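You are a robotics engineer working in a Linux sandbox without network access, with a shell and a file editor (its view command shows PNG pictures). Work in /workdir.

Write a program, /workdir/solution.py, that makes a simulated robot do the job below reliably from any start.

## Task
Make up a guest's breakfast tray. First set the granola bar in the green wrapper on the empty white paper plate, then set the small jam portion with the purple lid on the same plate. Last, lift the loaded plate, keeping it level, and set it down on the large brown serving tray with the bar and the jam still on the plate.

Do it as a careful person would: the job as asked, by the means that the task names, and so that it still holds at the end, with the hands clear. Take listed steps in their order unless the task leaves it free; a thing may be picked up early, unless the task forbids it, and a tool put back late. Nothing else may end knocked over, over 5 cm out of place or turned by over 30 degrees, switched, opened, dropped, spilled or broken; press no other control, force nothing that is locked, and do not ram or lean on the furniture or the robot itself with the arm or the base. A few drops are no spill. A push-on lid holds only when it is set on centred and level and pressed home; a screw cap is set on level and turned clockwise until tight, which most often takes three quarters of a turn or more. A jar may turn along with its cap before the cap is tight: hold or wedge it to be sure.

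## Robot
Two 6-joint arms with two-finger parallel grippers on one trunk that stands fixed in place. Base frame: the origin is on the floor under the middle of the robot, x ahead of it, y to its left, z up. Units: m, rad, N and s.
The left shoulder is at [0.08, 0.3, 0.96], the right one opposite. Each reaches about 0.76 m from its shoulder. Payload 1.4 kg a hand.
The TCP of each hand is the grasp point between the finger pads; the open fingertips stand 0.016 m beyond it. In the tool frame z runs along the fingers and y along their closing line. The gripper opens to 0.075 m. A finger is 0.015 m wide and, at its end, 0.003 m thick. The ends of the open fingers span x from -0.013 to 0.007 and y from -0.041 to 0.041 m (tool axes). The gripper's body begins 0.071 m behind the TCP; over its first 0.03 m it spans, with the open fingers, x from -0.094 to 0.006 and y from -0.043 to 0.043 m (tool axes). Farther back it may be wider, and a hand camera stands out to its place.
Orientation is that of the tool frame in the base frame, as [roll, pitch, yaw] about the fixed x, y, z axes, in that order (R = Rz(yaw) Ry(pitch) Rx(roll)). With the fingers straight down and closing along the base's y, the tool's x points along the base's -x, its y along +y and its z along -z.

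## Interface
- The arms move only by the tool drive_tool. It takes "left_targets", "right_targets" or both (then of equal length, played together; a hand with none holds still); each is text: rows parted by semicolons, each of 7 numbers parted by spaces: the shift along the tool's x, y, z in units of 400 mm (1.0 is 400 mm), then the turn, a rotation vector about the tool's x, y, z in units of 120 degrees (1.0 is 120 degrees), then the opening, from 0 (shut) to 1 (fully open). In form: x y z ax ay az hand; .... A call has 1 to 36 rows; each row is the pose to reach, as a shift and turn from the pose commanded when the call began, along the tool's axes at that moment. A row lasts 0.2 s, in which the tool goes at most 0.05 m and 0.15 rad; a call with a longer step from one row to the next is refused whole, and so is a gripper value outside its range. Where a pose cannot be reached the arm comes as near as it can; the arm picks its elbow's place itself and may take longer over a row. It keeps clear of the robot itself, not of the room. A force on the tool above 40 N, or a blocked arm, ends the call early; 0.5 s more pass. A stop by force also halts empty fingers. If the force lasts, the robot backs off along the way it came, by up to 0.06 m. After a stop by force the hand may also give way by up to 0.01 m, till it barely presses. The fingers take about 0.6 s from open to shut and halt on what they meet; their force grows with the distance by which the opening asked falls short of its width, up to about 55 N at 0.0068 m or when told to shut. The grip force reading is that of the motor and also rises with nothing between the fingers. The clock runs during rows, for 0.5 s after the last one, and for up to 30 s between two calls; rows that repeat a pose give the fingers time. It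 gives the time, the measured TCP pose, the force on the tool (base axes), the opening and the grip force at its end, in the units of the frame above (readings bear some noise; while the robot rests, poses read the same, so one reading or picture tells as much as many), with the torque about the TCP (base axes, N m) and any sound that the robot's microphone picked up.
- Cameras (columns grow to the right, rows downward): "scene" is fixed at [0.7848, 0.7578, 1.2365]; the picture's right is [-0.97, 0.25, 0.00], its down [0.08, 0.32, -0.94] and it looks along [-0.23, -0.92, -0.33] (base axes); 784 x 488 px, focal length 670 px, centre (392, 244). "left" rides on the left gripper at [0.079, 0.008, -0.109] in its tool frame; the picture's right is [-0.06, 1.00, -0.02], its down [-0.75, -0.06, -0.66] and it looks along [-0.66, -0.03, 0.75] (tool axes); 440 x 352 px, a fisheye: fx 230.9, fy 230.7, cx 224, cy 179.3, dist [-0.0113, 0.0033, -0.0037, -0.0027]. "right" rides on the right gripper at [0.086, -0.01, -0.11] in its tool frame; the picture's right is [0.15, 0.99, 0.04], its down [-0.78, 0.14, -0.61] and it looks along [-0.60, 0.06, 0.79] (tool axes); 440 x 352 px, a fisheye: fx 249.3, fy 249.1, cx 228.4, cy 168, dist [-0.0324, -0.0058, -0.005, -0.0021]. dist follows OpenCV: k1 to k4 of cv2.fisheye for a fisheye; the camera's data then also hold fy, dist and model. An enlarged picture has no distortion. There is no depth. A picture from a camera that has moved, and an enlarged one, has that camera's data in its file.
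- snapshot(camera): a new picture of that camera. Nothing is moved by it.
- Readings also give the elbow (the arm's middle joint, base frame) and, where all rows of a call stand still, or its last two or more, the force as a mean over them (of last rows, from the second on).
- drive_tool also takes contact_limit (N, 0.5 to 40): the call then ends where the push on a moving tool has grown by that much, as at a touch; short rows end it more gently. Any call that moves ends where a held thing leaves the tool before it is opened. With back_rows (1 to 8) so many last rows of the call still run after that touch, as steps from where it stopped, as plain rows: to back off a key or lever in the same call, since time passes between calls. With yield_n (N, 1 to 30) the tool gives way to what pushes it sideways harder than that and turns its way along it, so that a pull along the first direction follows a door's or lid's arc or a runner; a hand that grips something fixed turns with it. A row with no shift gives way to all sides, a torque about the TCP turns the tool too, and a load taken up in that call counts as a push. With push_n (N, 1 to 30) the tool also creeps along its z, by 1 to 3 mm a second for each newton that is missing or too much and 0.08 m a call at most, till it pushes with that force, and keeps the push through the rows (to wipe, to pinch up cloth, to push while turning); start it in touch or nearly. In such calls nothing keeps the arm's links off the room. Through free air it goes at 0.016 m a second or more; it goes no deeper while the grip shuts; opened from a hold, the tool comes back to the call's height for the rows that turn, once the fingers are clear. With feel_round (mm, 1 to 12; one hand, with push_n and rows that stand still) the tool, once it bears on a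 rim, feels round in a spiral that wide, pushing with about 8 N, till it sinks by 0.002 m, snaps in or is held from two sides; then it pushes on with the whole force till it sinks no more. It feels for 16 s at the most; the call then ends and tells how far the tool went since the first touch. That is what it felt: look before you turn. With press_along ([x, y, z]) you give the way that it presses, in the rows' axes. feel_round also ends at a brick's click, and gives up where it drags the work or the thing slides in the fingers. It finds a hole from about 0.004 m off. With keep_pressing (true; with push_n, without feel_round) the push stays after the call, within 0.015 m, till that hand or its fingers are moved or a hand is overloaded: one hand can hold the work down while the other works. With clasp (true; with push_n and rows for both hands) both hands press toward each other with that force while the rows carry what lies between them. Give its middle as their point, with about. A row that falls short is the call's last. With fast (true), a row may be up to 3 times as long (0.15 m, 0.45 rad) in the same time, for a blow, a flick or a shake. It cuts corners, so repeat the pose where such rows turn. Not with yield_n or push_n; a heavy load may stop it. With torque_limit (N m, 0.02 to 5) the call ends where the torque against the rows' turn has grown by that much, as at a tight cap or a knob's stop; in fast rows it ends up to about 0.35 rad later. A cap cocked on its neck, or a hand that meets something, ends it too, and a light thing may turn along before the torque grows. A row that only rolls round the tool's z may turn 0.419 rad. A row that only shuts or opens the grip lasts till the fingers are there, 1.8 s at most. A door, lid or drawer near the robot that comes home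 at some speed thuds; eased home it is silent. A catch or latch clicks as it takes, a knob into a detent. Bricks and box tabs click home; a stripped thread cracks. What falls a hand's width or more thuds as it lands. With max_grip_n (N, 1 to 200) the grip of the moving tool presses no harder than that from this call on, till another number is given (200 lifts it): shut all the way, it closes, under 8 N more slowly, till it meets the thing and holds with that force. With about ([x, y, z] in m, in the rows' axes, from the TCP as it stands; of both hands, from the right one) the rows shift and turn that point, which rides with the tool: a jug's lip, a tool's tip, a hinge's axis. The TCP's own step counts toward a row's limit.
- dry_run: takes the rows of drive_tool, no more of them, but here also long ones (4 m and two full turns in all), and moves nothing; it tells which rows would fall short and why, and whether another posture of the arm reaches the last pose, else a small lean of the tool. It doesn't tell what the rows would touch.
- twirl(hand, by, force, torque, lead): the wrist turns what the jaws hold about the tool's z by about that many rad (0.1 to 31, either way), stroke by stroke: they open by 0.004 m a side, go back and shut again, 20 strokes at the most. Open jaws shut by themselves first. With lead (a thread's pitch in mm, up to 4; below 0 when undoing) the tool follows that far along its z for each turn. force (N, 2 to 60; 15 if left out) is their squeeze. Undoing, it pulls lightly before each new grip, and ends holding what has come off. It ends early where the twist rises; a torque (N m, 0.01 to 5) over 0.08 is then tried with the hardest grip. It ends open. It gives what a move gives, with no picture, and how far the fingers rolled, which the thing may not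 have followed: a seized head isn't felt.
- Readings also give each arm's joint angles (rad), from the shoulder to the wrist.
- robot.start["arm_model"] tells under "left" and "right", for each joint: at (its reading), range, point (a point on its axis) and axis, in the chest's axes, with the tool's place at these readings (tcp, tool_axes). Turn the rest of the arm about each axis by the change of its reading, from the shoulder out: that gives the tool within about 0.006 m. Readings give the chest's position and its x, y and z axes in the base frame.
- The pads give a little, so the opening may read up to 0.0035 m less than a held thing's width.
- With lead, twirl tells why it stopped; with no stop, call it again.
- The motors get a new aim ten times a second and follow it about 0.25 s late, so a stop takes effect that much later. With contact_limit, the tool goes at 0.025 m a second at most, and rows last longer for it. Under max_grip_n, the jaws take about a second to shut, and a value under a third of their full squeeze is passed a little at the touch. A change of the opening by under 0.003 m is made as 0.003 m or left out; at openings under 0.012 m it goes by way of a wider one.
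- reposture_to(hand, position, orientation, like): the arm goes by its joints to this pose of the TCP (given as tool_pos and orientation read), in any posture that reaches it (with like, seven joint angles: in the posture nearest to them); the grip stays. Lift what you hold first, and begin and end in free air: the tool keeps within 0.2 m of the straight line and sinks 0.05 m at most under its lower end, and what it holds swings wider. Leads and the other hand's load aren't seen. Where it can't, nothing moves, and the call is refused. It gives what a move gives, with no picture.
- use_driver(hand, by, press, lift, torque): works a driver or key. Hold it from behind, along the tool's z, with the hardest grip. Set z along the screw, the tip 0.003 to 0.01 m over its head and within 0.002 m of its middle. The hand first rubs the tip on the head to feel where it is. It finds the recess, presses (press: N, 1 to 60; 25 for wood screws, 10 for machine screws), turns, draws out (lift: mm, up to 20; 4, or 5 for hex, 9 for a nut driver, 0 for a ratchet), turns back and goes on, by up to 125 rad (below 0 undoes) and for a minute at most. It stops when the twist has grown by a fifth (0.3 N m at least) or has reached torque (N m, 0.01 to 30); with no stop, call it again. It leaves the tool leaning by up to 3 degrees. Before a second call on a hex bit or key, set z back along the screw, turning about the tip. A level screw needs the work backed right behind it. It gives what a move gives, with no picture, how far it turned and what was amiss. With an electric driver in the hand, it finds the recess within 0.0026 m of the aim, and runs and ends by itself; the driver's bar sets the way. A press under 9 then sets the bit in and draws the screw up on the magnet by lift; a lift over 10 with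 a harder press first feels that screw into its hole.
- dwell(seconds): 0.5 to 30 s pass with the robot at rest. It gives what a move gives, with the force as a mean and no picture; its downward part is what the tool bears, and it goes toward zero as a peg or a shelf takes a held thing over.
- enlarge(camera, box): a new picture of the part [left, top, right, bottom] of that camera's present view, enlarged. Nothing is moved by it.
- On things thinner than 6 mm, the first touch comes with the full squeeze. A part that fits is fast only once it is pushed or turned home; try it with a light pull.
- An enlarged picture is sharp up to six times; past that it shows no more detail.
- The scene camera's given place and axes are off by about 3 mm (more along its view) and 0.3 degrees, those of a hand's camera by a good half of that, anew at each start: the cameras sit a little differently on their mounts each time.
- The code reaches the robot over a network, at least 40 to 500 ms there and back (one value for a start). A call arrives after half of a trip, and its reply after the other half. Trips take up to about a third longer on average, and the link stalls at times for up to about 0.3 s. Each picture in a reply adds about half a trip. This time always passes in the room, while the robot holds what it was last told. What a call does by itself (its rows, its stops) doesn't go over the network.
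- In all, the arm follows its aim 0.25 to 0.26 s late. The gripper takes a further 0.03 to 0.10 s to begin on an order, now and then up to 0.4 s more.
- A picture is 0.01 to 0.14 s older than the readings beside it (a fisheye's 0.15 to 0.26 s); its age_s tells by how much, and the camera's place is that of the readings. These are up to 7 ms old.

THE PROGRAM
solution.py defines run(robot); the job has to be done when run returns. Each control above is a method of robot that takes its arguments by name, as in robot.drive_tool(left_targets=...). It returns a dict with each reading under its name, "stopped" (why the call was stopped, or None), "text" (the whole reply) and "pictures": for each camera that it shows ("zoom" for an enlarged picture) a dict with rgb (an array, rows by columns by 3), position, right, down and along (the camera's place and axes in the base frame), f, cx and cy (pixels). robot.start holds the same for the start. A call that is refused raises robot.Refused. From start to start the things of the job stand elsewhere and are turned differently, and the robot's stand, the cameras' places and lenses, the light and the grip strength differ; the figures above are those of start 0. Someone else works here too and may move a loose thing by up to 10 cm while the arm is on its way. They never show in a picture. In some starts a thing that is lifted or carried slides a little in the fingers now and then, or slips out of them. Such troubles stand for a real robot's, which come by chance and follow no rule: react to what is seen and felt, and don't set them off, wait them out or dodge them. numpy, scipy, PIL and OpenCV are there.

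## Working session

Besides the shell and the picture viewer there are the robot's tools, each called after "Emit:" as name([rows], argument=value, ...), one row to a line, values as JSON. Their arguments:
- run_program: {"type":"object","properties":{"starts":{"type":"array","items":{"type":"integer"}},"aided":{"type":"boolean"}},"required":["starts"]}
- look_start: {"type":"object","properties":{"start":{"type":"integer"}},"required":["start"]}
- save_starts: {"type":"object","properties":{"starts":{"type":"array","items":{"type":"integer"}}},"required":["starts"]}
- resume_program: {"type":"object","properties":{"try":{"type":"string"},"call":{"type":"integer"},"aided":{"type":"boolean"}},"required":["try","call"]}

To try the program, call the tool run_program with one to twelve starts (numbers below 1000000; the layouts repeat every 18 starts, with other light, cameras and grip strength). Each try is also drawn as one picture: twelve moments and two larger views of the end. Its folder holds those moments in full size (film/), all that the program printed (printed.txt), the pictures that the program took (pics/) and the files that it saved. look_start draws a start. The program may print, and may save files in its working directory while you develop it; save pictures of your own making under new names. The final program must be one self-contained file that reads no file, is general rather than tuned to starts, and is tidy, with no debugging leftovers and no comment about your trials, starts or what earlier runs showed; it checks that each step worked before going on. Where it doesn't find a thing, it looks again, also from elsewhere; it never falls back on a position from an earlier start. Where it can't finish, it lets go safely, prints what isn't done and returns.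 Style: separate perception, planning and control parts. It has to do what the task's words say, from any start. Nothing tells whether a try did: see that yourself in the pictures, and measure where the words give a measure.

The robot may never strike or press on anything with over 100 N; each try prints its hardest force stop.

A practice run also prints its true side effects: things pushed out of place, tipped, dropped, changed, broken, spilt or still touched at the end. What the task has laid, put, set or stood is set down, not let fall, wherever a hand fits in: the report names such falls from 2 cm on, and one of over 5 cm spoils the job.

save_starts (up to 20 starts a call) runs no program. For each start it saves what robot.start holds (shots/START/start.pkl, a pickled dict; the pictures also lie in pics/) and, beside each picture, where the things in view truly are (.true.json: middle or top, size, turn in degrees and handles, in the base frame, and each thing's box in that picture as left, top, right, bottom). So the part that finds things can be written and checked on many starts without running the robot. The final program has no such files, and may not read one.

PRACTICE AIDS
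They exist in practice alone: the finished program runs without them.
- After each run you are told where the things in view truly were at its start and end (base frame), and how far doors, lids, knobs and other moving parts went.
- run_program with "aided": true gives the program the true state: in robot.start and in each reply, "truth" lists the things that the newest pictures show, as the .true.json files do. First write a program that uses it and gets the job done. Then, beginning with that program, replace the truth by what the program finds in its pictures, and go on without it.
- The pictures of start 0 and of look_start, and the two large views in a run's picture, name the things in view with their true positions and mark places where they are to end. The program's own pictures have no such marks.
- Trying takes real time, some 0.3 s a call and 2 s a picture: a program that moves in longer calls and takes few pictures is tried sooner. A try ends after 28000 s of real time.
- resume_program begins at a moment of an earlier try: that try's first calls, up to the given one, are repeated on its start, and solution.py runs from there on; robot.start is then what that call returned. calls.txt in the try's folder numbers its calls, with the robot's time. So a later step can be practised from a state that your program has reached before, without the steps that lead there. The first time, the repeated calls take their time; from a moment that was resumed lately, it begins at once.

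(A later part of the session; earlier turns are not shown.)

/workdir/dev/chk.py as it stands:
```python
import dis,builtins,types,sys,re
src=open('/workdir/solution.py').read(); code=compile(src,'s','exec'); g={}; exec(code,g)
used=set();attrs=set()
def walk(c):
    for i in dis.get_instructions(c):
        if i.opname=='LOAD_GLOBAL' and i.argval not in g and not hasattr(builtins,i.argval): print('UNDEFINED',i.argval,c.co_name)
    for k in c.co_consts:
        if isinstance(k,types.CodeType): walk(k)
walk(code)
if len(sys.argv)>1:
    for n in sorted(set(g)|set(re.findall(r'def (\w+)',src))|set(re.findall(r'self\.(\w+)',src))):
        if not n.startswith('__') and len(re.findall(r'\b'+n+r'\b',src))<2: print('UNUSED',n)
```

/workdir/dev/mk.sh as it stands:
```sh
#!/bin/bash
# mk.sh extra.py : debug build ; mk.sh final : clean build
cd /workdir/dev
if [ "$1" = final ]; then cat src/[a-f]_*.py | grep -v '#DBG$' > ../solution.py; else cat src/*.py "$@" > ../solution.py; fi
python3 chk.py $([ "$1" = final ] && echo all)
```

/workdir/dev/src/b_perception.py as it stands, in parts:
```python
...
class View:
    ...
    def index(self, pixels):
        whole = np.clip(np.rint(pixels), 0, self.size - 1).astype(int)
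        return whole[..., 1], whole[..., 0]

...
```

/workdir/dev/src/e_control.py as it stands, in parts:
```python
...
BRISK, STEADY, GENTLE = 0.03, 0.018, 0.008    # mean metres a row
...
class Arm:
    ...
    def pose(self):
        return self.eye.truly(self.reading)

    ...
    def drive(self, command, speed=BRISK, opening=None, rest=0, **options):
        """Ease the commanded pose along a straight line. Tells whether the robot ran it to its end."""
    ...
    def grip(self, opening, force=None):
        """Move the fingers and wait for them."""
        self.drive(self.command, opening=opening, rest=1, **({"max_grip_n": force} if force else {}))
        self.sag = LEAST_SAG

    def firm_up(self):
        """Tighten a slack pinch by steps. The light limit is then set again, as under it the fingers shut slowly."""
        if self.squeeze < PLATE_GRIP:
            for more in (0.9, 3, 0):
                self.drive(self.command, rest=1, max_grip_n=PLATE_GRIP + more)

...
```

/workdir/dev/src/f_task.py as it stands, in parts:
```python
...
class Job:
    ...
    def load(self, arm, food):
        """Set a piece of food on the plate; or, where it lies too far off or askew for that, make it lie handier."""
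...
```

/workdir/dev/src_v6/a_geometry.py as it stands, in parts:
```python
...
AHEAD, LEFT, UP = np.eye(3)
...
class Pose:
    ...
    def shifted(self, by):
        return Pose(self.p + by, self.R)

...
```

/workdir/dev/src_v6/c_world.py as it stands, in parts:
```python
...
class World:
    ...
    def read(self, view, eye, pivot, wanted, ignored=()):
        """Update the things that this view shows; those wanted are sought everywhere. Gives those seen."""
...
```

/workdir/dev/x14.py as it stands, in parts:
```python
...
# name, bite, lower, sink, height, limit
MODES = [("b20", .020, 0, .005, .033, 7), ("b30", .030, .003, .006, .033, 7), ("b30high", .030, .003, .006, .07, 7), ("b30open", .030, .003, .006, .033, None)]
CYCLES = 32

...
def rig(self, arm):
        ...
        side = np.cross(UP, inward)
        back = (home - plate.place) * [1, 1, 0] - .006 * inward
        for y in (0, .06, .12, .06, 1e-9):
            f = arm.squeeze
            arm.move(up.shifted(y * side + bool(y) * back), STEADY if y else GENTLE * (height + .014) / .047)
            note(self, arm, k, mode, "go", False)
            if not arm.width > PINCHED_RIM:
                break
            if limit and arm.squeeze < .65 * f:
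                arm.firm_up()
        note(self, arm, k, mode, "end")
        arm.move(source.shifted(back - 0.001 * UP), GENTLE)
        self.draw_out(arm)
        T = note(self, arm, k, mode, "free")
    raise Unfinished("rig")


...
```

```bash
cd /workdir/dev; cat > an16.py <<'E'
import pickle,sys,glob,numpy as np
rows=[]
for f in sorted(glob.glob('../runs/07[69]_*/log.pkl')):
    L=pickle.load(open(f,'rb')); before=L[0]
    for k in range(L[-1]['k']+1):
        C=[e for e in L if e['k']==k];tags={e['tag']:e for e in C}
        if 'free' not in tags: break
        A=tags['shut'] if tags['shut']['truth'] else before; B=tags['end']
        W=np.array([[e['w']*1e3,e['f']] for e in C if e['tag'] in('shut','go')])
        def loc(T,n):
            P=T['paper plate'];y=np.radians(P['yaw']);R=np.array([[np.cos(y),np.sin(y)],[-np.sin(y),np.cos(y)]])
            return R@(np.array(T[n]['centre'])-P['centre'])[:2]
        u=(np.array(A['truth']['paper plate']['centre'])-tags['shut']['p'])[:2];u/=np.linalg.norm(u);v=u[::-1]*[-1,1]
        out=[]
        for n in('granola bar','jam portion'):
            if n not in A['truth']: break
            d=(np.array(A['truth'][n]['centre'])-A['truth']['paper plate']['centre'])[:2]*1e3
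            hop=np.linalg.norm(loc(B['truth'],n)-loc(A['truth'],n))*1e3 if n in B['truth'] else 500
            bad=n not in B['truth'] or abs(B['truth'][n]['tilt']-A['truth'][n]['tilt'])>50 or np.linalg.norm(loc(B['truth'],n))>.09
            out+= [d@u,d@v,hop,bad]
        else:
            event=np.ptp(W[:,0])>.45 or np.ptp(W[:,1])>2.5 or max(out[2],out[6])>9
            if event and 'high' not in C[0]['mode']: rows.append(out+[C[0]['mode']=='b20'])
        before=tags['free']
r=np.array(rows,float); print(len(r))
for name,o in(('bar',0),('jam',4)):
    for lo,hi in((-99,-30),(-30,-10),(-10,10),(10,30),(30,99)):
        m=(r[:,o]>=lo)&(r[:,o]<hi); print(name,'along',lo,hi,'n',m.sum(),'bad',int(r[m,o+3].sum()),'median hop',np.median(r[m,o+2]).round() if m.any() else '', 'other bad',int(r[m,7-o].sum()))
    for lo,hi in((0,15),(15,30),(30,45),(45,99)):
        m=(abs(r[:,o+1])>=lo)&(abs(r[:,o+1])<hi); print(name,'side',lo,hi,'n',m.sum(),'bad',int(r[m,o+3].sum()))
print(r[(r[:,3]+r[:,7])>0].round().astype(int))
E
python3 an16.py
```

```text
98
bar along -99 -30 n 8 bad 1 median hop 4.0 other bad 3
bar along -30 -10 n 38 bad 7 median hop 4.0 other bad 13
bar along -10 10 n 25 bad 2 median hop 4.0 other bad 2
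bar along 10 30 n 23 bad 4 median hop 8.0 other bad 5
bar along 30 99 n 4 bad 0 median hop 4.0 other bad 0
bar side 0 15 n 46 bad 6
bar side 15 30 n 44 bad 6
bar side 30 45 n 7 bad 1
bar side 45 99 n 1 bad 1
jam along -99 -30 n 12 bad 2 median hop 5.0 other bad 2
jam along -30 -10 n 12 bad 2 median hop 3.0 other bad 2
jam along -10 10 n 11 bad 2 median hop 5.0 other bad 1
jam along 10 30 n 30 bad 8 median hop 7.0 other bad 3
jam along 30 99 n 33 bad 9 median hop 8.0 other bad 6
jam side 0 15 n 37 bad 8
jam side 15 30 n 23 bad 5
jam side 30 45 n 27 bad 8
jam side 45 99 n 11 bad 2
[[-16 -16   4   1  37  -6  43   0   0]
 [-15 -10  65   1  65 -38  11   0   1]
 [-45 -66  46   1  57 -42  33   1   0]
 [ 17  20 246   1 -35 -10  16   1   1]
 [-15   2   4   0  12  39   9   1   0]
 [-14  10   3   0  16  43  35   1   1]
 [ 15  37 123   1 -12   3  47   1   1]
 [-14 -15  35   0  20  25  23   1   0]
 [ 15 -34  26   0  39  11   2   1   0]
 [-22 -12  29   1  17  37  94   0   0]
 [-21 -27  51   1   7   4  87   1   0]
 [-22 -17  55   1  16  21  14   1   0]
 [-23 -12  24   0  57   8  58   1   0]
 [-18   6   7   0  50  39  27   1   0]
 [-34 -21  10   0  -3  -3  41   1   0]
 [-25 -24  11   0  33 -36  19   1   0]
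 [-18 -23  31   1  39 -24  52   1   1]
 [-16  14  21   1  11  46 948   1   0]
 [-13 -11  37   0  16  24  33   1   0]
 [ -8  22 210   1 -44  -8  12   0   0]
 [-17 -20   7   0  29  14  19   1   0]
 [  7   8  15   1  39  45  15   1   0]
 [ 28  14 130   1 -13 -15  51   0   1]
 [ 16  32  29   0 -17   4   4   1   1]
 [-11   6   9   0  14  47  16   1   0]
 [  0  10   4   0  43  40  33   1   1]
 [-57 -23   5   0 -41  31  11   1   0]
 [ 26   1   9   1  61  29  18   1   0]]
```

```bash
cd /workdir/dev; cat x11.py | sed -n 1,70p; python3 an11.py ../runs/074_* 2>&1 | cut -c1-200 | tail -70
```

```text
LOG = []
MODES = [("7N", 7, .033), ("5N", 5, .033), ("open", None, .033), ("55N", 200, .033), ("7Nlow", 7, .014)]
CYCLES = 10


def closeup(*a, **k):
    pass


def note(job, arm, k, mode, tag):
    r = job.robot.snapshot(camera="scene")
    LOG.append(dict(k=k, mode=mode, tag=tag, t=r.get("t"), p=arm.reading.p, R=arm.reading.R, w=arm.width, f=arm.squeeze,
                    truth={t["name"]: t for t in r.get("truth") or []}))
    pickle.dump(LOG, open("log.pkl", "wb"))


def rig(self, arm):
    global PLATE_GRIP
    DEBUG["save"] = False
    first = int(self.robot.start["left_tool_pos"][0] * 1e4)
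    for k in range(CYCLES):
        mode, limit, height = MODES[(k + first) % len(MODES)]
        PLATE_GRIP = min(limit or 7, 7)
        grip = self.face_plate(arm)
        if not grip:
            break
        pose, inward = grip
        arm.move(pose.shifted(0.002 * UP - 0.028 * inward), GENTLE)
        arm.settle(pose.shifted(0.001 * UP - 0.026 * inward), 0.002)
        arm.drive(arm.command.shifted(pose.p - arm.pose.p - 0.003 * UP), GENTLE)
        for opening in (0.018, 0.011, 0.007, 0.0035) if limit else (0.018, 0.0114, 0.0082, 0.005, 0.0018):
            too_high = arm.pose.p[2] - (pose.p[2] - PINCH_SINK)
            arm.drive(arm.command.shifted(-0.6 * too_high * UP), GENTLE, opening, max_grip_n=PLATE_GRIP if limit else 200)
        if limit:
            arm.grip(0, PLATE_GRIP)
            if limit >= 7:
                arm.firm_up()
            if limit > 7:
                for f in (12, 20, limit):
                    arm.grip(0, f)
        source = arm.pose
        held = source.inverse() @ self.world.plate.pose
        note(self, arm, k, mode, "shut")
        up = source.dipped(-LOADED_DROOP, source.p).shifted(height * UP)
        side = np.cross(UP, inward)
        for y in (0, .05, .1, .05, 0, -.05, 0, .05, 0):
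            f = arm.squeeze
            arm.carry(up.shifted(y * side), STEADY)
            note(self, arm, k, mode, "go")
            if not arm.width > PINCHED_RIM:
                break
            if limit and limit <= 7 and arm.squeeze < .65 * f:
                for more in (7.9, 10, limit):
                    arm.drive(arm.command, rest=1, max_grip_n=more)
                note(self, arm, k, mode, "firm")
        arm.move(source.shifted(0.012 * UP), GENTLE)
        arm.touch_down(source)
        self.world.carry_plate(arm.pose(held.p))
        self.draw_out(arm)
        arm.sag = LEAST_SAG
    raise Unfinished("rig")


Job.serve = rig
074_start128 
  7Nlow(w2.6f8) [g y-2 t4>5 w1.9f46 hop145/12] [g y-3 t5>5 w1.9f7 hop121/13B] [g y1 t5>6 w2.2f9 hop48/1] [g y-1 t6>6 w2.2f9 hop50/1] [g y-0 t6>6 w2.2f9 hop48/1] [g y2 t6>7 w2.2f8 hop42/1] [g y1 t7>6 w
  7N(w2.2f9) [g y1 t4>5 w2.2f9 hop48/1] [g y-0 t5>5 w2.2f9 hop51/0] [g y-0 t5>5 w2.2f10 hop46/1] [g y-0 t5>5 w2.2f9 hop50/1] [g y-0 t5>5 w2.2f9 hop50/1] [g y0 t5>5 w2.2f9 hop44/1] [g y0 t5>5 w2.2f9 ho
  5N(w2.2f9) [g y-0 t4>4 w2.2f10 hop49/0] [g y0 t4>4 w2.2f9 hop50/1] [g y-0 t4>4 w2.2f10 hop44/1] [g y1 t4>4 w2.2f9 hop52/2] [g y-1 t4>4 w2.2f6 hop48/1] [g y0 t4>4 w2.2f6 hop46/1] [g y0 t4>4 w2.2f5 ho
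  open(w2.2f5) [g y1 t3>4 w2.2f5 hop47/1] [g y0 t4>4 w2.2f5 hop50/0] [g y-0 t4>4 w2.2f5 hop44/1] [g y-0 t4>3 w2.2f5 hop50/1] [g y-0 t3>3 w2.2f5 hop50/1] [g y0 t3>4 w2.2f5 hop43/1] [g y0 t4>4 w2.2f5 ho
  55N(w1.5f57) [g y1 t2>3 w1.5f57 hop44/1] [g y-0 t3>3 w1.5f57 hop50/1] [g y0 t3>2 w1.5f57 hop45/1] [g y-0 t2>2 w1.5f57 hop48/0] [g y-0 t2>2 w1.5f57 hop49/0] [g y-1 t2>3 w1.5f58 hop47/1] [g y0 t3>3 w1
  7Nlow(w2.2f10) [g y-0 t1>2 w2.2f10 hop48/1] [g y-0 t2>2 w2.2f10 hop50/1] [g y-0 t2>2 w2.2f10 hop45/1] [g y-0 t2>2 w2.2f9 hop46/1] [g y-0 t2>1 w2.2f10 hop53/0] [g y0 t1>2 w2.2f10 hop45/1] [g y0 t2>2 
  7N(w2.2f10) [g y-0 t1>2 w2.2f9 hop48/0] [g y0 t2>2 w2.2f9 hop50/1] [g y-0 t2>2 w2.2f9 hop45/1] [g y-0 t2>1 w2.2f9 hop49/1] [g y-0 t1>1 w2.2f9 hop48/0] [g y0 t1>2 w2.2f9 hop44/1] [g y-0 t2>2 w2.2f9 h
  5N(w2.2f10) [g y-1 t1>2 w2.2f9 hop49/1] [g y1 t2>2 w2.2f10 hop47/1] [g y-0 t2>2 w2.2f9 hop47/1] [g y-0 t2>1 w2.2f10 hop49/1] [g y0 t1>1 w2.2f10 hop49/1] [g y-1 t1>3 w2.2f9 hop49/1] [g y-0 t3>2 w2.2f
074_start129 
  55N(w1.6f55) [g y0 t1>0 w1.6f56 hop29/28J]   (10 cycles)
074_start130 
  open(w2.4f6) [g y-3 t4>6 w3.8f32 hop39/155B] [g y-0 t6>6 w2.4f5 hop6/50] [g y0 t6>6 w2.4f4 hop0/51] [g y0 t6>5 w2.4f5 hop0/49] [g y-1 t5>5 w2.4f4 hop1/48] [g y0 t5>5 w2.4f5 hop1/50] [g y1 t5>6 w2.4f
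  55N(w1.6f51) [g y-4 t4>7 w1.6f50 hop94/37] [g y-1 t7>6 w1.6f51 hop30/50] [g y1 t6>7 w1.6f51 hop50/50] [g y-0 t7>7 w1.6f51 hop49/49] [g y-0 t7>6 w1.6f51 hop49/49] [g y-1 t6>6 w1.6f51 hop47/47] [g y0 
  7Nlow(w3.0f7) [g y3 t1>4 w2.7f5 hop49/55] [g y-0 t4>4 w2.4f5 hop48/48] [g y0 t4>4 w2.4f6 hop49/51] [g y0 t4>4 w2.4f5 hop49/49] [g y-0 t4>4 w2.4f5 hop49/49] [g y-0 t4>4 w2.4f5 hop48/50] [g y-0 t4>4 w
  7N(w2.2f8) [g y-1 t4>4 w2.2f9 hop49/49] [g y-0 t4>4 w2.2f10 hop52/52] [g y0 t4>4 w2.2f10 hop49/51] [g y0 t4>4 w2.2f10 hop51/51] [g y-0 t4>4 w2.2f9 hop48/48] [g y-1 t4>4 w1.9f8 hop47/47] [g y0 t4>4 w
  5N(w2.2f9) [g y-1 t3>4 w2.2f8 hop50/50] [g y-0 t4>3 w2.2f8 hop50/50] [g y0 t3>3 w2.2f9 hop49/51] [g y-0 t3>3 w2.2f8 hop49/49] [g y0 t3>3 w2.2f8 hop50/50] [g y0 t3>4 w2.2f8 hop50/52] [g y-0 t4>4 w2.2
074_start216 
  5N(w2.1f9) [g y-0 t1>12 w3.2f6 hop2/3]   (10 cycles)
074_start38 
  5N(w2.0f6) [g y0 t1>11 w2.6f9 hop1/0] [g y1 t17>13 w3.0f7 hop1/4] 
  open(w2.3f3) [g y0 t1>11 w3.0f6 hop0/1] [g y-6 t16>18 w2.6f4 hop1/3] [g y7 t18>13 w2.3f3 hop3/5] [g y16 t13>15 w2.3f4 hop1/1] [g y15 t15>15 w2.3f4 hop1/0] [g y-15 t15>18 w2.3f3 hop2/0] [g y-16 t18>1
  5N(w2.0f10) [g y0 t2>11 w3.6f3 hop1/0] 
  open(w2.3f6) [g y-0 t9>17 w3.3f11 hop0/1] [g y-2 t17>18 w2.6f8 hop2/1] [g y5 t18>14 w2.3f5 hop3/6] [g y14 t14>15 w2.3f5 hop1/0] [g y14 t15>17 w2.3f5 hop0/2] [g y-14 t17>20 w2.3f6 hop1/1] [g y-16 t20
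074_start43 
  7N(w2.6f9) [g y-1 t2>4 w4.8f0 hop23/37J] [f y0 t4>5 w2.4f10 hop12/20J] [g y1 t6>13 w2.9f7 hop1/4] [g y5 t14>12 w2.7f5 hop6/7] 
  5N(w3.2f9) [g y0 t1>2 w2.6f41 hop49/13B] [g y-0 t2>4 w3.7f8 hop1/1] [g y-0 t12>16 w4.4f9 hop2/0] [g y4 t16>13 w3.9f6 hop4/4] 
  5N(w2.0f9) [g y3 t3>4 w2.2f8 hop28/15BJ]   (10 cycles)
open cycles 12 events 31 hops [5, 5, 42, 43, 44, 47, 48, 49, 49, 49, 50, 50, 50, 50, 50, 51, 154] flips ['B']
55N cycles 12 events 17 hops [29, 44, 45, 46, 46, 47, 48, 48, 48, 49, 49, 49, 49, 49, 50, 50, 93] flips ['J']
7Nlow cycles 12 events 24 hops [41, 44, 45, 46, 46, 47, 47, 47, 47, 48, 48, 49, 49, 49, 49, 49, 49, 50, 50, 51, 52, 55, 120, 145] flips ['B']
7N cycles 12 events 27 hops [4, 7, 19, 36, 43, 44, 44, 44, 45, 45, 46, 47, 47, 48, 48, 49, 49, 49, 50, 50, 50, 50, 50, 50, 50, 50, 51, 51] flips ['J', 'J']
5N cycles 12 events 33 hops [4, 28, 42, 44, 46, 46, 46, 47, 48, 48, 48, 48, 48, 49, 49, 49, 49, 49, 49, 50, 50, 50, 50, 50, 51, 52, 52] flips ['B', 'BJ']
```

```bash
cd /workdir/dev; python3 an12.py ../runs/076_* | grep " b20 " | cut -c1-200 | head -34
```

```text
123 1 b20 d101 t10 al[-21, 30] hop2/2 2.8/8 2.8/8 2.8/8 2.8/8 2.8/8 2.3/6 2.3/6 2.5/6 2.5/6 2.5/6 2.5/7 2.8/8
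123 3 b20 d98 t1 al[-21, 32] hop2/10 2.1/8 2.1/9 2.1/8 2.1/8 2.1/8 2.1/8 2.1/8 2.1/8 2.1/8 2.1/8 2.1/8 2.1/8
123 7 b20 d99 t3 al[-15, 64] hop65/11B 2.1/8 2.1/8 2.1/8 2.1/8 2.1/8 2.1/8 2.1/8 2.1/7 2.1/7 2.1/8 2.1/8 2.1/8
128 6 b20 d101 t12 al[-2, 40] hop4/4 1.9/10 1.9/9 1.9/9 1.9/9 1.9/8 1.9/10 2.2/10 2.2/10 2.2/10 2.6/12 2.6/7 2.6/7
128 12 b20 d100 t12 al[10, 50] hop3/4 1.9/9 3.3/5 3.7/7 4.8/5 4.4/5 4.1/4 3.7/3 3.7/4 4.1/5 4.1/5 3.7/3 3.0/8
129 3 b20 d103 t5 al[15, -34] hop246/16BJX 2.1/8 2.1/9 1.8/35 1.6/35 1.6/35 1.6/34 1.6/34 1.6/34 1.6/34 1.6/35 1.6/34 1.6/34
130 7 b20 d98 t11 al[-13, 18] hop3/35J 2.2/8 3.8/5 3.8/6 3.8/6 3.8/6 3.8/5 3.5/5 3.8/5 3.8/6 3.8/6 3.5/5 3.5/5
130 15 b20 d102 t9 al[-7, 37] hop1/1 1.9/8 1.9/9 1.9/9 2.2/9 2.2/9 2.2/9 2.2/8 2.2/9 2.2/9 2.4/10 2.4/11 2.4/10
137 0 b20 d109 t7 al[-22, 12] hop11/4 2.0/8 2.0/8 2.0/8 2.0/8 2.0/8 2.2/9 2.2/9 2.2/9 2.2/8 2.2/9 2.2/9 2.2/9
137 6 b20 d107 t10 al[-7, 21] hop3/2 2.0/9 2.0/9 2.0/9 2.0/8 2.0/8 2.0/8 2.0/8 2.0/8 2.0/8 2.2/10 2.5/10 2.5/11
137 12 b20 d104 t11 al[-4, 19] hop2/2 2.0/8 3.2/6 3.2/6 3.2/7 3.2/7 3.2/6 3.2/7 3.2/7 3.2/7 3.2/7 3.2/7 3.2/6
140 0 b20 d104 t5 al[11, -38] hop5/6 2.7/10 2.7/10 2.7/10 2.7/10 2.7/10 2.7/10 2.7/10 2.7/10 2.5/8 2.5/8 2.5/8 2.5/8
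140 2 b20 d109 t8 al[12, -32] hop4/5 2.1/10 4.0/4 2.1/9 2.1/9 2.1/9 2.1/8 2.1/9 2.1/9 2.1/8 2.1/8 2.1/9 2.1/9
149 1 b20 d102 t7 al[21, -16] hop9/12 2.1/10 2.1/9 2.1/10 2.1/10 2.1/9 2.1/9 2.1/10 2.1/10 2.1/10 2.1/9 2.1/9 2.1/9
149 5 b20 d105 t7 al[13, -12] hop123/47BJX 2.1/10 2.8/6 5.6/0 1.8/8 1.8/9 1.8/9 1.8/9 1.8/9 1.8/8 1.8/9 1.8/8 1.8/8
216 1 b20 d107 t2 al[-16, 25] hop2/10 1.9/9 1.9/10 1.9/10 1.9/10 1.9/9 1.9/9 1.9/10 1.9/9 1.9/9 1.9/9 1.9/9 1.9/10
216 5 b20 d109 t13 al[-15, 33] hop5/10 1.9/9 1.9/9 1.9/10 3.8/3 3.4/8 3.0/7 3.0/7 3.0/7 3.2/8 3.0/8 2.9/7 1.9/2
216 15 b20 d111 t13 al[-10, 42] hop3/7 1.9/10 3.0/8 4.2/4 3.7/9 3.0/4 1.1/7
28 12 b20 d104 t12 al[25, -3] hop6/5 2.1/8 3.2/3 2.4/7 2.4/7 5.3/3 3.8/5 3.8/5 3.8/4 4.2/6 4.2/7 3.8/4 3.8/4
28 14 b20 d115 t14 al[21, -3] hop8/20 2.1/8 1.8/8 1.8/9 1.8/9 1.8/8 1.8/8 1.8/7 1.4/7 1.4/6 0.3/43
38 0 b20 d106 t16 al[-19, 6] hop20/28 2.6/10 2.6/9 1.7/9 1.7/9 1.7/9 1.7/8 1.7/7 1.3/6 1.3/6 0.0/55
38 4 b20 d105 t14 al[6, 50] hop11/8 2.0/10 2.6/7 3.0/9 3.0/9 3.0/9 2.6/8 2.6/8 2.6/8 2.3/5 1.7/9 1.7/9 1.7/8
38 6 b20 d101 t14 al[17, 60] hop3/1 2.0/10 2.3/12 3.0/10 3.0/10 3.0/10 2.6/8 2.6/8 2.6/9 3.0/9 3.0/9 2.6/8 2.6/8
38 8 b20 d108 t14 al[19, 62] hop13/7 2.0/10 2.6/7 3.0/11 3.0/10 3.0/10 2.6/9 2.0/5 1.7/10 1.7/10 1.7/9 1.7/9 1.3/7
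38 14 b20 d106 t14 al[22, 46] hop5/7 2.0/9 2.3/11 2.3/11 2.6/6 2.6/6 2.3/5 2.3/4 2.3/5 2.3/4 2.0/4 2.0/4 2.0/4
40 1 b20 d103 t13 al[-16, 16] hop8/10 2.0/9 2.0/9 2.0/9 2.0/9 2.2/9 2.2/9 2.2/10 2.2/10 2.2/9 2.9/7 2.7/5 2.7/5
40 3 b20 d103 t13 al[-11, 16] hop8/14 2.0/8 2.0/8 2.3/11 2.3/10 2.3/10 2.3/10 2.0/8 2.0/8 2.0/9 2.0/8 1.8/7 1.6/7
40 5 b20 d99 t11 al[-4, 21] hop1/1 2.0/9 3.2/7 3.2/7 3.2/7 3.2/8 3.2/7 3.2/7 3.2/7 3.4/8 3.4/7 3.2/7 3.2/7
40 9 b20 d102 t8 al[0, 24] hop2/1 2.0/8 2.0/9 2.2/9 2.2/8 2.3/10 2.3/10 2.3/10 2.3/10 2.3/11 2.3/10 2.3/10 2.3/11
40 11 b20 d106 t12 al[1, 33] hop6/3 2.0/8 2.2/8 2.2/8 2.2/9 4.1/7 3.8/5 3.8/5 3.8/4 4.1/6 3.1/3 1.8/4 1.3/7
40 13 b20 d104 t13 al[2, 6] hop2/0 2.2/8 2.2/8 2.2/8 2.2/8 2.2/8 2.2/9 2.2/8 2.3/8 2.3/8 2.3/8 2.3/9 2.5/10
```

```bash
cd /workdir && cmp solution.py dev/final_v2.py && echo "solution = final_v2"; python3 - <<'E'
import glob,re,numpy as np
n=0
for f in sorted(glob.glob('runs/0[5-8]*/notes.txt')):
    cur=None
    for l in open(f):
        if l.startswith('== put') and 'plate' not in l: cur=[]; name=l[7:10]
        elif cur is not None:
            m=re.match(r'[lr] t ([\d.]+) .* w ([\d.]+) ([\d.]+)',l)
            if m: cur.append((float(m[2])*1e3,float(m[3])))
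            if l.startswith(('touched','==')):
                W=np.array(cur); n+=1
                if len(W) and (np.ptp(W[:,0])>.5 or np.ptp(W[:,1])>3): print(f[5:-10],name,' '.join(f'{w:.1f}/{x:.0f}' for w,x in W)[:150])
                cur=None
print(n)
E
```

```text
solution = final_v2
053_start137 gra 34.8/8 34.8/9 34.8/9 34.8/9 34.8/8 35.0/5 35.0/5 35.0/6
073_start151 gra 34.8/10 34.8/10 34.8/9 34.8/10 34.8/10 34.8/6 34.8/5 34.8/5 34.8/6
074_start128 gra 34.8/8 34.8/8 34.8/8 34.8/8 34.8/5 34.8/5 34.8/4 34.8/4 34.8/5
074_start43 gra 35.7/6 35.7/6 35.7/6 35.7/6 35.7/7 35.7/7 35.4/5 35.0/3 35.0/2 35.0/2
076_start128 jam 16.6/0 0.0/17 25.9/0 25.9/0 25.9/0
076_start140 gra 34.7/10 34.7/9 34.7/9 34.7/9 34.9/6 34.9/6 34.9/6 34.9/6
076_start216 gra 35.7/4 35.7/5 35.7/4 35.7/4 35.7/4 35.7/4 35.7/4 35.0/5 35.0/5
076_start38 gra 36.0/4 36.0/4 36.0/3 36.0/4 36.0/4 36.0/4 36.0/4 36.0/4 35.3/6 35.0/5 35.0/4
078_start140 gra 34.7/10 34.7/10 34.7/10 34.7/9 34.7/10 34.9/6 34.9/6 34.9/6
079_start129 jam 0.0/15 0.0/14 26.0/0
079_start140 gra 34.7/10 34.7/10 34.7/10 34.7/10 34.7/10 34.9/6 34.9/6 34.9/6
080_start140 gra 34.7/10 34.7/10 34.7/6 34.9/6 34.9/6 34.9/7 34.9/7
080_start28 gra 35.3/6 35.3/6 35.3/6 35.3/6 35.0/4 35.0/3 35.0/3 35.0/3 35.0/3 35.0/3
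080_start38 gra 36.0/5 36.0/4 36.0/4 35.3/6 35.0/4 35.0/5 35.0/4 35.0/4
080_start40 gra 0.0/23 0.0/39 25.9/0
081_start28 jam 0.3/0 0.3/0 26.2/0
082_start128 gra 34.8/9 34.8/9 34.8/9 34.8/9 34.8/21 34.8/5 34.8/6 34.8/5
082_start130 gra 9.5/0 0.0/39 25.9/0
082_start130 gra 34.8/9 34.8/9 34.8/9 34.8/9 34.8/6 34.8/6 34.8/6
082_start140 gra 34.7/9 34.7/10 34.4/8 34.4/8 34.4/8 34.7/5 34.7/5 34.7/5
082_start28 gra 8.8/0 0.0/40 25.9/0
182
```

```bash
cd /workdir/dev && python3 - <<'E'
s=open('x14.py').read()
s=s.replace('''MODES = [("b20", .020, 0, .005, .033, 7), ("b30", .030, .003, .006, .033, 7), ("b30high", .030, .003, .006, .07, 7), ("b30open", .030, .003, .006, .033, None)]''',
'''MODES = [("gap7", .020, 0, .005, .033, 7), ("gapfree", .020, 0, .005, .033, 200), ("shut12", .020, 0, .005, .033, 12)]''')
s=s.replace('CYCLES = 32','CYCLES = 30')
a=s.index('        for opening in (0.018, 0.011'); b=s.index('        source = arm.pose')
s=s[:a]+'''        shut = mode.startswith("shut")
        for opening in (0.018, 0.011, 0.007, 0.0035) if shut else (0.018, 0.0118, 0.0082, 0.0046, 0.001):
            too_high = arm.pose.p[2] - (pose.p[2] - sink)
            arm.drive(arm.command.shifted(-0.6 * too_high * UP), GENTLE, opening, max_grip_n=7 if shut else limit)
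        if shut:
            arm.grip(0, 7)
            for f in (7.9, 10, limit):
                arm.drive(arm.command, rest=1, max_grip_n=f)
        else:
            arm.drive(arm.command, rest=1)
'''+s[b:]
s=s.replace('''            if limit and arm.squeeze < .65 * f:
                arm.firm_up()
''','')
open('x18.py','w').write(s)
E
./mk.sh x18.py && python3 -c "import sys; sys.path.insert(0,'..'); import solution; print('ok')"; sed -n 28,75p x18.py
```

```text
ok
    T = note(self, arm, -1, "", "free")
    plate = self.world.plate
    offset, home = plate.place[:2] - T["paper plate"]["centre"][:2], plate.place.copy()
    self.world.bar.state = self.world.jam.state = None
    for k in range(CYCLES):
        mode, RIM_BITE, lower, sink, height, limit = MODES[order[k]]
        c = np.array(T["paper plate"]["centre"])
        if any(n not in T or span(np.array(T[n]["centre"]) - c) > .085 for n in ("granola bar", "jam portion")):
            break
        plate.state[:2] = c[:2] + offset
        grip = arm.plan.rim_grip(grip[0].R)
        Z_ = turn(rnd.uniform(-8, 8) * DEG * UP)
        pose, inward = Pose(plate.place + Z_ @ (grip[0].p - plate.place) - lower * UP, Z_ @ grip[0].R), Z_ @ grip[1]
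        arm.move(pose.shifted((lower + 0.002) * UP - (RIM_BITE + .008) * inward), GENTLE, RIM_OPENING)
        arm.settle(pose.shifted((lower + 0.001) * UP - (RIM_BITE + .006) * inward), 0.002)
        arm.drive(arm.command.shifted(pose.p - arm.pose.p - 0.003 * UP), GENTLE)
        shut = mode.startswith("shut")
        for opening in (0.018, 0.011, 0.007, 0.0035) if shut else (0.018, 0.0118, 0.0082, 0.0046, 0.001):
            too_high = arm.pose.p[2] - (pose.p[2] - sink)
            arm.drive(arm.command.shifted(-0.6 * too_high * UP), GENTLE, opening, max_grip_n=7 if shut else limit)
        if shut:
            arm.grip(0, 7)
            for f in (7.9, 10, limit):
                arm.drive(arm.command, rest=1, max_grip_n=f)
        else:
            arm.drive(arm.command, rest=1)
        source = arm.pose
        note(self, arm, k, mode, "shut")
        up = source.dipped(-LOADED_DROOP, source.p).shifted((height + .014) * UP)
        side = np.cross(UP, inward)
        back = (home - plate.place) * [1, 1, 0] - .006 * inward
        for y in (0, .06, .12, .06, 1e-9):
            f = arm.squeeze
            arm.move(up.shifted(y * side + bool(y) * back), STEADY if y else GENTLE * (height + .014) / .047)
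            note(self, arm, k, mode, "go", False)
            if not arm.width > PINCHED_RIM:
                break
        note(self, arm, k, mode, "end")
        arm.move(source.shifted(back - 0.001 * UP), GENTLE)
        self.draw_out(arm)
        T = note(self, arm, k, mode, "free")
    raise Unfinished("rig")


Job.serve = rig
```

Emit:
run_program(starts=[307,310,216,123,128,129,130,137,140,149,28,40], aided=true)

```text
start 307: the program ran to its end; ended at 964 s after 729 calls; force stops 0; side effects: top jam tipped; bar tipped; picture: runs/088_start307/film.png
truly, at the start (base frame, m): granola bar middle [0.531, 0.408, 0.871], turned -58.0 degrees; paper plate middle [0.603, 0.091, 0.872], turned 1.0 degrees; jam portion middle [0.61, 0.313, 0.87], turned 151.0 degrees; serving tray middle [0.745, -0.249, 0.872], turned -97.0 degrees
truly, at the end (base frame, m): granola bar middle [0.551, 0.103, 0.883], turned 163.0 degrees; paper plate middle [0.597, 0.09, 0.872], turned 6.0 degrees; jam portion middle [0.617, 0.135, 0.876], turned 149.0 degrees; serving tray middle [0.745, -0.249, 0.872], turned -97.0 degrees
truly, parts that move: crockery cupboard door turns from 0 (shut) to 100 (open) degrees: 0 at the start, 0 to 0 on the way, 0 at the end
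Stopped: rig.
Not done, or not seen to be: the plate on the tray.

start 310: the program ran to its end; ended at 928 s after 739 calls; force stops 0; side effects: bar tipped; picture: runs/088_start310/film.png
truly, at the start (base frame, m): granola bar middle [0.668, 0.303, 0.878], turned -13.0 degrees; paper plate middle [0.589, 0.036, 0.878], turned -13.0 degrees; jam portion middle [0.661, 0.185, 0.877], turned -47.0 degrees; serving tray middle [0.734, -0.331, 0.879], turned 79.0 degrees; upper cutlery drawer middle [0.713, -0.497, 0.66], slid to 0.0 (shut 0.0, open 0.42); crockery cupboard door middle [0.558, 0.23, 0.486], turned to 0.0 degrees (shut 0.0, open 100.0)
truly, at the end (base frame, m): granola bar middle [0.61, 0.062, 0.883], turned 135.0 degrees; paper plate middle [0.583, 0.034, 0.878], turned -6.0 degrees; jam portion middle [0.556, 0.063, 0.882], turned 38.0 degrees; serving tray middle [0.734, -0.331, 0.879], turned 79.0 degrees; plastic cup middle [0.834, 0.386, 0.913], turned 88.0 degrees
truly, parts that move: upper cutlery drawer slides from 0 (shut) to 420 (open) mm: 0 at the start, 0 to 0 on the way, 0 at the end; crockery cupboard door turns from 0 (shut) to 100 (open) degrees: 0 at the start, 0 to 0 on the way, 0 at the end
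Stopped: rig.
Not done, or not seen to be: the plate on the tray.

start 216: the program ran to its end; ended at 1019 s after 580 calls; force stops 0; side effects: bar tipped; picture: runs/088_start216/film.png
truly, at the start (base frame, m): granola bar middle [0.638, 0.21, 0.872], turned -77.0 degrees; paper plate middle [0.537, 0.028, 0.873], turned -17.0 degrees; jam portion middle [0.503, 0.225, 0.871], turned -74.0 degrees; serving tray middle [0.705, -0.324, 0.873], turned -102.0 degrees; plastic cup middle [0.748, 0.445, 0.911], turned 29.0 degrees; upper cutlery drawer middle [0.679, -0.481, 0.654], slid to 0.0 (shut 0.0, open 0.42); crockery cupboard door middle [0.487, 0.238, 0.48], turned to 0.0 degrees (shut 0.0, open 100.0)
truly, at the end (base frame, m): granola bar middle [0.57, 0.04, 0.887], turned -59.0 degrees; paper plate middle [0.532, 0.026, 0.873], turned -25.0 degrees; jam portion middle [0.764, 0.124, 0.871], turned -16.0 degrees; serving tray middle [0.705, -0.324, 0.873], turned -102.0 degrees; plastic cup middle [0.748, 0.445, 0.911], turned 29.0 degrees
truly, parts that move: upper cutlery drawer slides from 0 (shut) to 420 (open) mm: 0 at the start, 0 to 0 on the way, 0 at the end; crockery cupboard door turns from 0 (shut) to 100 (open) degrees: 0 at the start, 0 to 0 on the way, 0 at the end
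Stopped: rig.
Not done, or not seen to be: the plate on the tray.

start 123: the program ran to its end; ended at 1049 s after 731 calls; force stops 0; side effects: top jam tipped; picture: runs/088_start123/film.png
truly, at the start (base frame, m): granola bar middle [0.624, 0.203, 0.878], turned -142.0 degrees; paper plate middle [0.621, 0.02, 0.878], turned 12.0 degrees; jam portion middle [0.724, 0.186, 0.876], turned 83.0 degrees; serving tray middle [0.729, -0.314, 0.879], turned -81.0 degrees; upper cutlery drawer middle [0.666, -0.495, 0.66], slid to 0.0498 (shut 0.0, open 0.42); plastic fork tray middle [0.755, -0.357, 0.636], turned -93.0 degrees
truly, at the end (base frame, m): granola bar middle [0.609, 0.034, 0.883], turned -2.0 degrees; paper plate middle [0.614, 0.02, 0.878], turned 5.0 degrees; jam portion middle [0.638, 0.071, 0.89], turned 178.0 degrees; serving tray middle [0.729, -0.314, 0.879], turned -81.0 degrees
truly, parts that move: upper cutlery drawer slides from 0 (shut) to 420 (open) mm: 49.8 at the start, 49.8 to 49.8 on the way, 49.8 at the end; crockery cupboard door turns from 0 (shut) to 100 (open) degrees: 0 at the start, 0 to 0 on the way, 0 at the end
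Stopped: rig.
Not done, or not seen to be: the plate on the tray.

start 128: the program ran to its end; ended at 980 s after 728 calls; force stops 0; side effects: top jam tipped; picture: runs/088_start128/film.png
truly, at the start (base frame, m): granola bar middle [0.642, 0.194, 0.868], turned 125.0 degrees; paper plate middle [0.635, -0.051, 0.869], turned 11.0 degrees; jam portion middle [0.672, 0.099, 0.867], turned -32.0 degrees; serving tray middle [0.739, -0.441, 0.869], turned -92.0 degrees
truly, at the end (base frame, m): granola bar middle [0.648, -0.045, 0.874], turned -177.0 degrees; paper plate middle [0.629, -0.054, 0.869], turned 29.0 degrees; jam portion middle [0.654, -0.01, 0.873], turned -88.0 degrees; serving tray middle [0.739, -0.441, 0.869], turned -92.0 degrees
truly, parts that move: crockery cupboard door turns from 0 (shut) to 100 (open) degrees: 0 at the start, 0 to 0 on the way, 0 at the end
Stopped: rig.
Not done, or not seen to be: the plate on the tray.

start 129: the program ran to its end; ended at 1219 s after 796 calls; force stops 0; side effects: none; picture: runs/088_start129/film.png
truly, at the start (base frame, m): granola bar middle [0.631, 0.41, 0.877], turned 173.0 degrees; paper plate middle [0.595, 0.055, 0.878], turned 12.0 degrees; jam portion middle [0.621, 0.313, 0.877], turned -135.0 degrees; serving tray middle [0.638, -0.36, 0.878], turned 94.0 degrees; upper cutlery drawer middle [0.72, -0.456, 0.659], slid to 0.0 (shut 0.0, open 0.42)
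truly, at the end (base frame, m): granola bar middle [0.609, 0.136, 0.891], turned 74.0 degrees; paper plate middle [0.588, 0.057, 0.878], turned 24.0 degrees; jam portion middle [0.548, 0.128, 0.888], turned 121.0 degrees; serving tray middle [0.638, -0.36, 0.878], turned 94.0 degrees
truly, parts that move: upper cutlery drawer slides from 0 (shut) to 420 (open) mm: 0 at the start, 0 to 0 on the way, 0 at the end; crockery cupboard door turns from 0 (shut) to 100 (open) degrees: 16.4 at the start, 16.4 to 16.4 on the way, 16.4 at the end
Stopped: rig.
Not done, or not seen to be: the plate on the tray.

start 130: the program ran to its end; ended at 709 s after 469 calls; force stops 0; side effects: top jam tipped; bar tipped; picture: runs/088_start130/film.png
truly, at the start (base frame, m): granola bar middle [0.668, 0.303, 0.878], turned -13.0 degrees; paper plate middle [0.589, 0.036, 0.878], turned -13.0 degrees; jam portion middle [0.661, 0.185, 0.877], turned -47.0 degrees; serving tray middle [0.734, -0.331, 0.879], turned 79.0 degrees; upper cutlery drawer middle [0.713, -0.497, 0.66], slid to 0.0 (shut 0.0, open 0.42); crockery cupboard door middle [0.558, 0.23, 0.486], turned to 0.0 degrees (shut 0.0, open 100.0); plastic cup middle [0.834, 0.386, 0.913], turned 88.0 degrees
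truly, at the end (base frame, m): granola bar middle [0.589, 0.09, 0.883], turned -170.0 degrees; paper plate middle [0.58, 0.067, 0.878], turned 4.0 degrees; jam portion middle [0.63, 0.137, 0.89], turned -96.0 degrees; serving tray middle [0.734, -0.331, 0.879], turned 79.0 degrees; plastic cup middle [0.834, 0.386, 0.913], turned 88.0 degrees
truly, parts that move: upper cutlery drawer slides from 0 (shut) to 420 (open) mm: 0 at the start, 0 to 0 on the way, 0 at the end; crockery cupboard door turns from 0 (shut) to 100 (open) degrees: 0 at the start, 0 to 0 on the way, 0 at the end
Stopped: rig.
Not done, or not seen to be: the plate on the tray.

start 137: the program ran to its end; ended at 1052 s after 726 calls; force stops 0; side effects: top jam tipped; bar tipped; picture: runs/088_start137/film.png
truly, at the start (base frame, m): granola bar middle [0.653, 0.269, 0.883], turned 35.0 degrees; paper plate middle [0.597, -0.031, 0.883], turned 172.0 degrees; jam portion middle [0.581, 0.127, 0.881], turned -84.0 degrees; serving tray middle [0.699, -0.378, 0.884], turned -79.0 degrees; upper cutlery drawer middle [0.698, -0.538, 0.665], slid to 0.0 (shut 0.0, open 0.42); crockery cupboard door middle [0.562, 0.192, 0.49], turned to 0.0 degrees (shut 0.0, open 100.0)
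truly, at the end (base frame, m): granola bar middle [0.577, -0.071, 0.888], turned 160.0 degrees; paper plate middle [0.591, -0.033, 0.883], turned 176.0 degrees; jam portion middle [0.569, -0.025, 0.887], turned 160.0 degrees; serving tray middle [0.699, -0.378, 0.884], turned -79.0 degrees; plastic cup middle [0.892, 0.356, 0.92], turned 71.0 degrees
truly, parts that move: upper cutlery drawer slides from 0 (shut) to 420 (open) mm: 0 at the start, 0 to 0 on the way, 0 at the end; crockery cupboard door turns from 0 (shut) to 100 (open) degrees: 0 at the start, 0 to 0 on the way, 0 at the end
Stopped: rig.
Not done, or not seen to be: the plate on the tray.

start 140: the program ran to its end; ended at 1053 s after 733 calls; force stops 0; side effects: none; picture: runs/088_start140/film.png
truly, at the start (base frame, m): granola bar middle [0.6, 0.286, 0.876], turned -178.0 degrees; paper plate middle [0.583, -0.004, 0.876], turned -106.0 degrees; jam portion middle [0.568, 0.206, 0.874], turned -121.0 degrees; serving tray middle [0.725, -0.353, 0.877], turned -104.0 degrees; upper cutlery drawer middle [0.671, -0.489, 0.658], slid to 0.0 (shut 0.0, open 0.42); crockery cupboard door middle [0.545, 0.243, 0.483], turned to 0.0 degrees (shut 0.0, open 100.0)
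truly, at the end (base frame, m): granola bar middle [0.598, -0.014, 0.881], turned 158.0 degrees; paper plate middle [0.588, -0.004, 0.876], turned -111.0 degrees; jam portion middle [0.598, 0.032, 0.88], turned 97.0 degrees; serving tray middle [0.725, -0.353, 0.877], turned -104.0 degrees; plastic cup middle [0.833, 0.486, 0.915], turned 37.0 degrees
truly, parts that move: upper cutlery drawer slides from 0 (shut) to 420 (open) mm: 0 at the start, 0 to 0 on the way, 0 at the end; crockery cupboard door turns from 0 (shut) to 100 (open) degrees: 0 at the start, 0 to 0 on the way, 0 at the end
Stopped: rig.
Not done, or not seen to be: the plate on the tray.

start 149: the program ran to its end; ended at 477 s after 353 calls; force stops 0; side effects: top jam tipped; bar tipped; picture: runs/088_start149/film.png
truly, at the start (base frame, m): granola bar middle [0.661, 0.325, 0.866], turned 39.0 degrees; paper plate middle [0.596, -0.014, 0.866], turned -13.0 degrees; jam portion middle [0.75, 0.144, 0.865], turned 117.0 degrees; serving tray middle [0.635, -0.419, 0.867], turned 12.0 degrees
truly, at the end (base frame, m): granola bar middle [0.681, 0.074, 0.879], turned -112.0 degrees; paper plate middle [0.591, -0.008, 0.866], turned 5.0 degrees; jam portion middle [0.569, 0.044, 0.871], turned 110.0 degrees; serving tray middle [0.635, -0.419, 0.867], turned 12.0 degrees; plastic cup middle [0.882, 0.336, 0.902], turned 52.0 degrees
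truly, parts that move: crockery cupboard door turns from 0 (shut) to 100 (open) degrees: 16.6 at the start, 16.6 to 16.6 on the way, 16.6 at the end
Stopped: rig.
Not done, or not seen to be: the plate on the tray.

start 28: the program ran to its end; ended at 238 s after 158 calls; force stops 0; side effects: bench plate tipped; bar tipped; bench plate on the floor; picture: runs/088_start28/film.png
truly, at the start (base frame, m): granola bar middle [0.523, 0.32, 0.869], turned 95.0 degrees; paper plate middle [0.532, 0.009, 0.87], turned 1.0 degrees; jam portion middle [0.524, 0.189, 0.868], turned -114.0 degrees; serving tray middle [0.692, -0.327, 0.87], turned 78.0 degrees; upper cutlery drawer middle [0.671, -0.501, 0.652], slid to 0.0 (shut 0.0, open 0.42)
truly, at the end (base frame, m): granola bar middle [0.09, 0.187, 0.054], turned -66.0 degrees; paper plate middle [0.222, 0.174, 0.039], turned 109.0 degrees; jam portion middle [0.234, 0.229, 0.003], turned 60.0 degrees; serving tray middle [0.692, -0.327, 0.87], turned 78.0 degrees; plastic cup middle [0.762, 0.443, 0.906], turned 40.0 degrees
truly, parts that move: upper cutlery drawer slides from 0 (shut) to 420 (open) mm: 0 at the start, 0 to 0 on the way, 0 at the end; crockery cupboard door turns from 0 (shut) to 100 (open) degrees: 0 at the start, 0 to 0 on the way, 0 at the end
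Stopped: rig.
Not done, or not seen to be: the plate on the tray.

start 40: the program ran to its end; ended at 1123 s after 773 calls; force stops 0; side effects: top jam tipped; picture: runs/088_start40/film.png
truly, at the start (base frame, m): granola bar middle [0.668, 0.303, 0.878], turned -13.0 degrees; paper plate middle [0.589, 0.036, 0.878], turned -13.0 degrees; jam portion middle [0.661, 0.185, 0.877], turned -47.0 degrees; serving tray middle [0.734, -0.331, 0.879], turned 79.0 degrees; upper cutlery drawer middle [0.713, -0.497, 0.66], slid to 0.0 (shut 0.0, open 0.42); crockery cupboard door middle [0.558, 0.23, 0.486], turned to 0.0 degrees (shut 0.0, open 100.0); plastic cup middle [0.834, 0.386, 0.913], turned 88.0 degrees
truly, at the end (base frame, m): granola bar middle [0.593, 0.053, 0.883], turned -10.0 degrees; paper plate middle [0.585, 0.037, 0.878], turned -33.0 degrees; jam portion middle [0.606, 0.087, 0.882], turned -102.0 degrees; serving tray middle [0.734, -0.331, 0.879], turned 79.0 degrees; plastic cup middle [0.834, 0.386, 0.913], turned 88.0 degrees
truly, parts that move: upper cutlery drawer slides from 0 (shut) to 420 (open) mm: 0 at the start, 0 to 0 on the way, 0 at the end; crockery cupboard door turns from 0 (shut) to 100 (open) degrees: 0 at the start, 0 to 0 on the way, 0 at the end
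Stopped: rig.
Not done, or not seen to be: the plate on the tray.
```

```bash
cd /workdir/dev; cp final_v2.py ../solution.py; python3 an14.py ../runs/088_* | cut -c1-200; python3 an14.py -a ../runs/088_start28 | head -5
```

```text
123 5 gapfree d97>98 t1>2 hop 1/26J/1 1.6/51 1.6/50 1.6/51 1.6/51 1.6/51 1.6/51
123 11 gapfree d98>99 t0>3 hop 0/49/6 1.4/51 1.4/51 1.4/51 1.6/51 1.4/51 1.4/51
128 7 gap7 d102>103 t3>5 hop 5/22J/6 1.9/10 1.9/10 1.9/9 1.9/9 1.9/10 1.9/10
129 3 gap7 d100>104 t0>11 hop 1/49/3 2.9/9 2.6/8 4.7/4 4.7/3 3.9/2 3.6/4
129 5 shut12 d100>100 t3>5 hop 39/1/1 2.1/9 2.1/9 2.1/9 2.1/9 2.1/9 2.1/9
129 15 gapfree d101>101 t1>2 hop 1/41J/0 2.3/56 2.3/56 2.3/56 2.3/56 2.3/56 2.3/56
129 28 gapfree d99>101 t1>6 hop 4/25J/3 1.3/56 1.3/55 1.3/56 1.3/56 1.3/56 1.3/56
130 13 gapfree d100>102 t1>4 hop 2/40BJ/4 1.4/51 1.4/51 1.4/51 1.4/51 1.4/51 1.4/51
130 17 gap7 d101>104 t3>15 hop 22/7/2 2.4/8 2.4/9 3.0/11 3.0/6 2.7/4 2.7/5
137 7 gapfree d102>103 t3>3 hop 8/32B/6 2.0/51 2.0/51 2.0/50 1.8/51 1.8/51 1.8/51
137 17 gapfree d102>102 t4>3 hop 3/25J/1 1.5/51 1.5/52 1.5/50 1.5/51 1.5/51 1.5/51
140 0 gap7 d105>108 t0>3 hop 0/39/1 3.2/10 3.2/10 2.7/8 3.2/9 3.2/10 3.2/9
149 6 shut12 d97>99 t0>2 hop 1/31J/1 2.1/9 1.8/13 1.8/14 1.8/14 1.8/15 1.8/14
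149 8 gapfree d99>101 t3>4 hop 9/23BJ/2 1.4/59 1.4/59 1.4/59 5.3/1 1.4/59 1.4/59
149 11 gap7 d97>98 t0>10 hop 2/74JX/1X 2.1/9 2.1/9 2.1/9 5.9/4 3.5/9 3.5/8
216 8 gapfree d103>105 t1>4 hop 1/26BJ/6 1.4/54 1.4/54 1.4/55 1.4/55 1.4/55 1.4/54
216 10 shut12 d104>105 t1>6 hop 3/32J/1 2.1/9 2.1/9 3.0/7 2.6/8 2.6/8 2.6/8
216 19 gap7 d106>103 t0>12 hop 3/39/3 1.9/9 3.5/4 4.0/6 3.8/6 3.5/4 3.5/4
216 21 gapfree d104>104 t3>2 hop 10/193BX/3X 1.8/55 1.8/54 1.6/55 1.6/55 1.6/56 1.6/55
28 3 shut12 d103>115 t1>0 hop 3/22/147BX 2.1/8 2.1/9 0.0/40
307 17 gapfree d100>102 t1>2 hop 1/59BJ/1 2.6/52 2.6/50 2.6/51 2.6/52 2.6/51 2.6/51
310 7 gapfree d99>101 t1>2 hop 1/47J/2 1.4/51 5.0/0 1.4/51 1.4/51 1.4/51 1.4/51
310 12 gap7 d99>102 t0>6 hop 1/27BJ/1 2.2/9 2.2/9 2.2/8 2.2/9 2.2/10 2.2/9
40 15 gapfree d98>98 t2>4 hop 4/29J/1 1.4/51 1.4/51 1.4/51 1.4/51 1.4/52 1.4/51
gap7 cycles 98 events 23 d [ 97. 101. 106.] shut tilt [1.   3.15 4.  ] end tilt [ 3.5   5.75 11.   15.  ] n>=9: 14
    shut hops [8, 8, 8, 9, 10, 10, 12, 14, 14, 15, 21] flips []
    carry hops [8, 11, 22, 27, 38, 39, 49, 74] flips ['J', 'JX', 'BJ']
    down hops [] flips ['X']
gapfree cycles 99 events 14 d [ 98. 101. 106.] shut tilt [2. 4. 4.] end tilt [2. 3. 4. 6.] n>=9: 0
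    shut hops [8, 8, 8, 9, 10, 10, 11, 12, 18] flips []
    carry hops [18, 23, 24, 25, 26, 26, 28, 31, 40, 41, 46, 49, 59, 192] flips ['J', 'J', 'J', 'BJ', 'B', 'J', 'BJ', 'BJ', 'BX', 'BJ', 'J', 'J']
    down hops [] flips ['X']
shut12 cycles 99 events 11 d [ 97. 101. 106.] shut tilt [1. 3. 4.] end tilt [ 3.  5.  7. 13.] n>=9: 6
    shut hops [8, 8, 8, 8, 9, 10, 11, 12, 12, 13, 15, 38] flips []
    carry hops [9, 22, 31, 32] flips ['J', 'J']
    down hops [9, 146] flips ['BX']
28 0 gap7 d102>107 t2>3 hop 3/3/1 2.1/8 2.1/8 2.1/8 2.1/8 2.1/9 2.1/8
28 1 shut12 d104>104 t2>3 hop 2/0/1 2.1/8 2.1/8 2.1/8 2.1/8 2.1/8 2.1/8
28 2 gapfree d103>103 t2>3 hop 2/1/1 1.4/52 1.4/53 1.4/52 1.4/52 1.4/52 1.4/52
28 3 shut12 d103>115 t1>0 hop 3/22/147BX 2.1/8 2.1/9 0.0/40
gap7 cycles 1 events 1 d [102. 102. 102.] shut tilt [2. 2. 2.] end tilt [3. 3. 3. 3.] n>=9: 0
```

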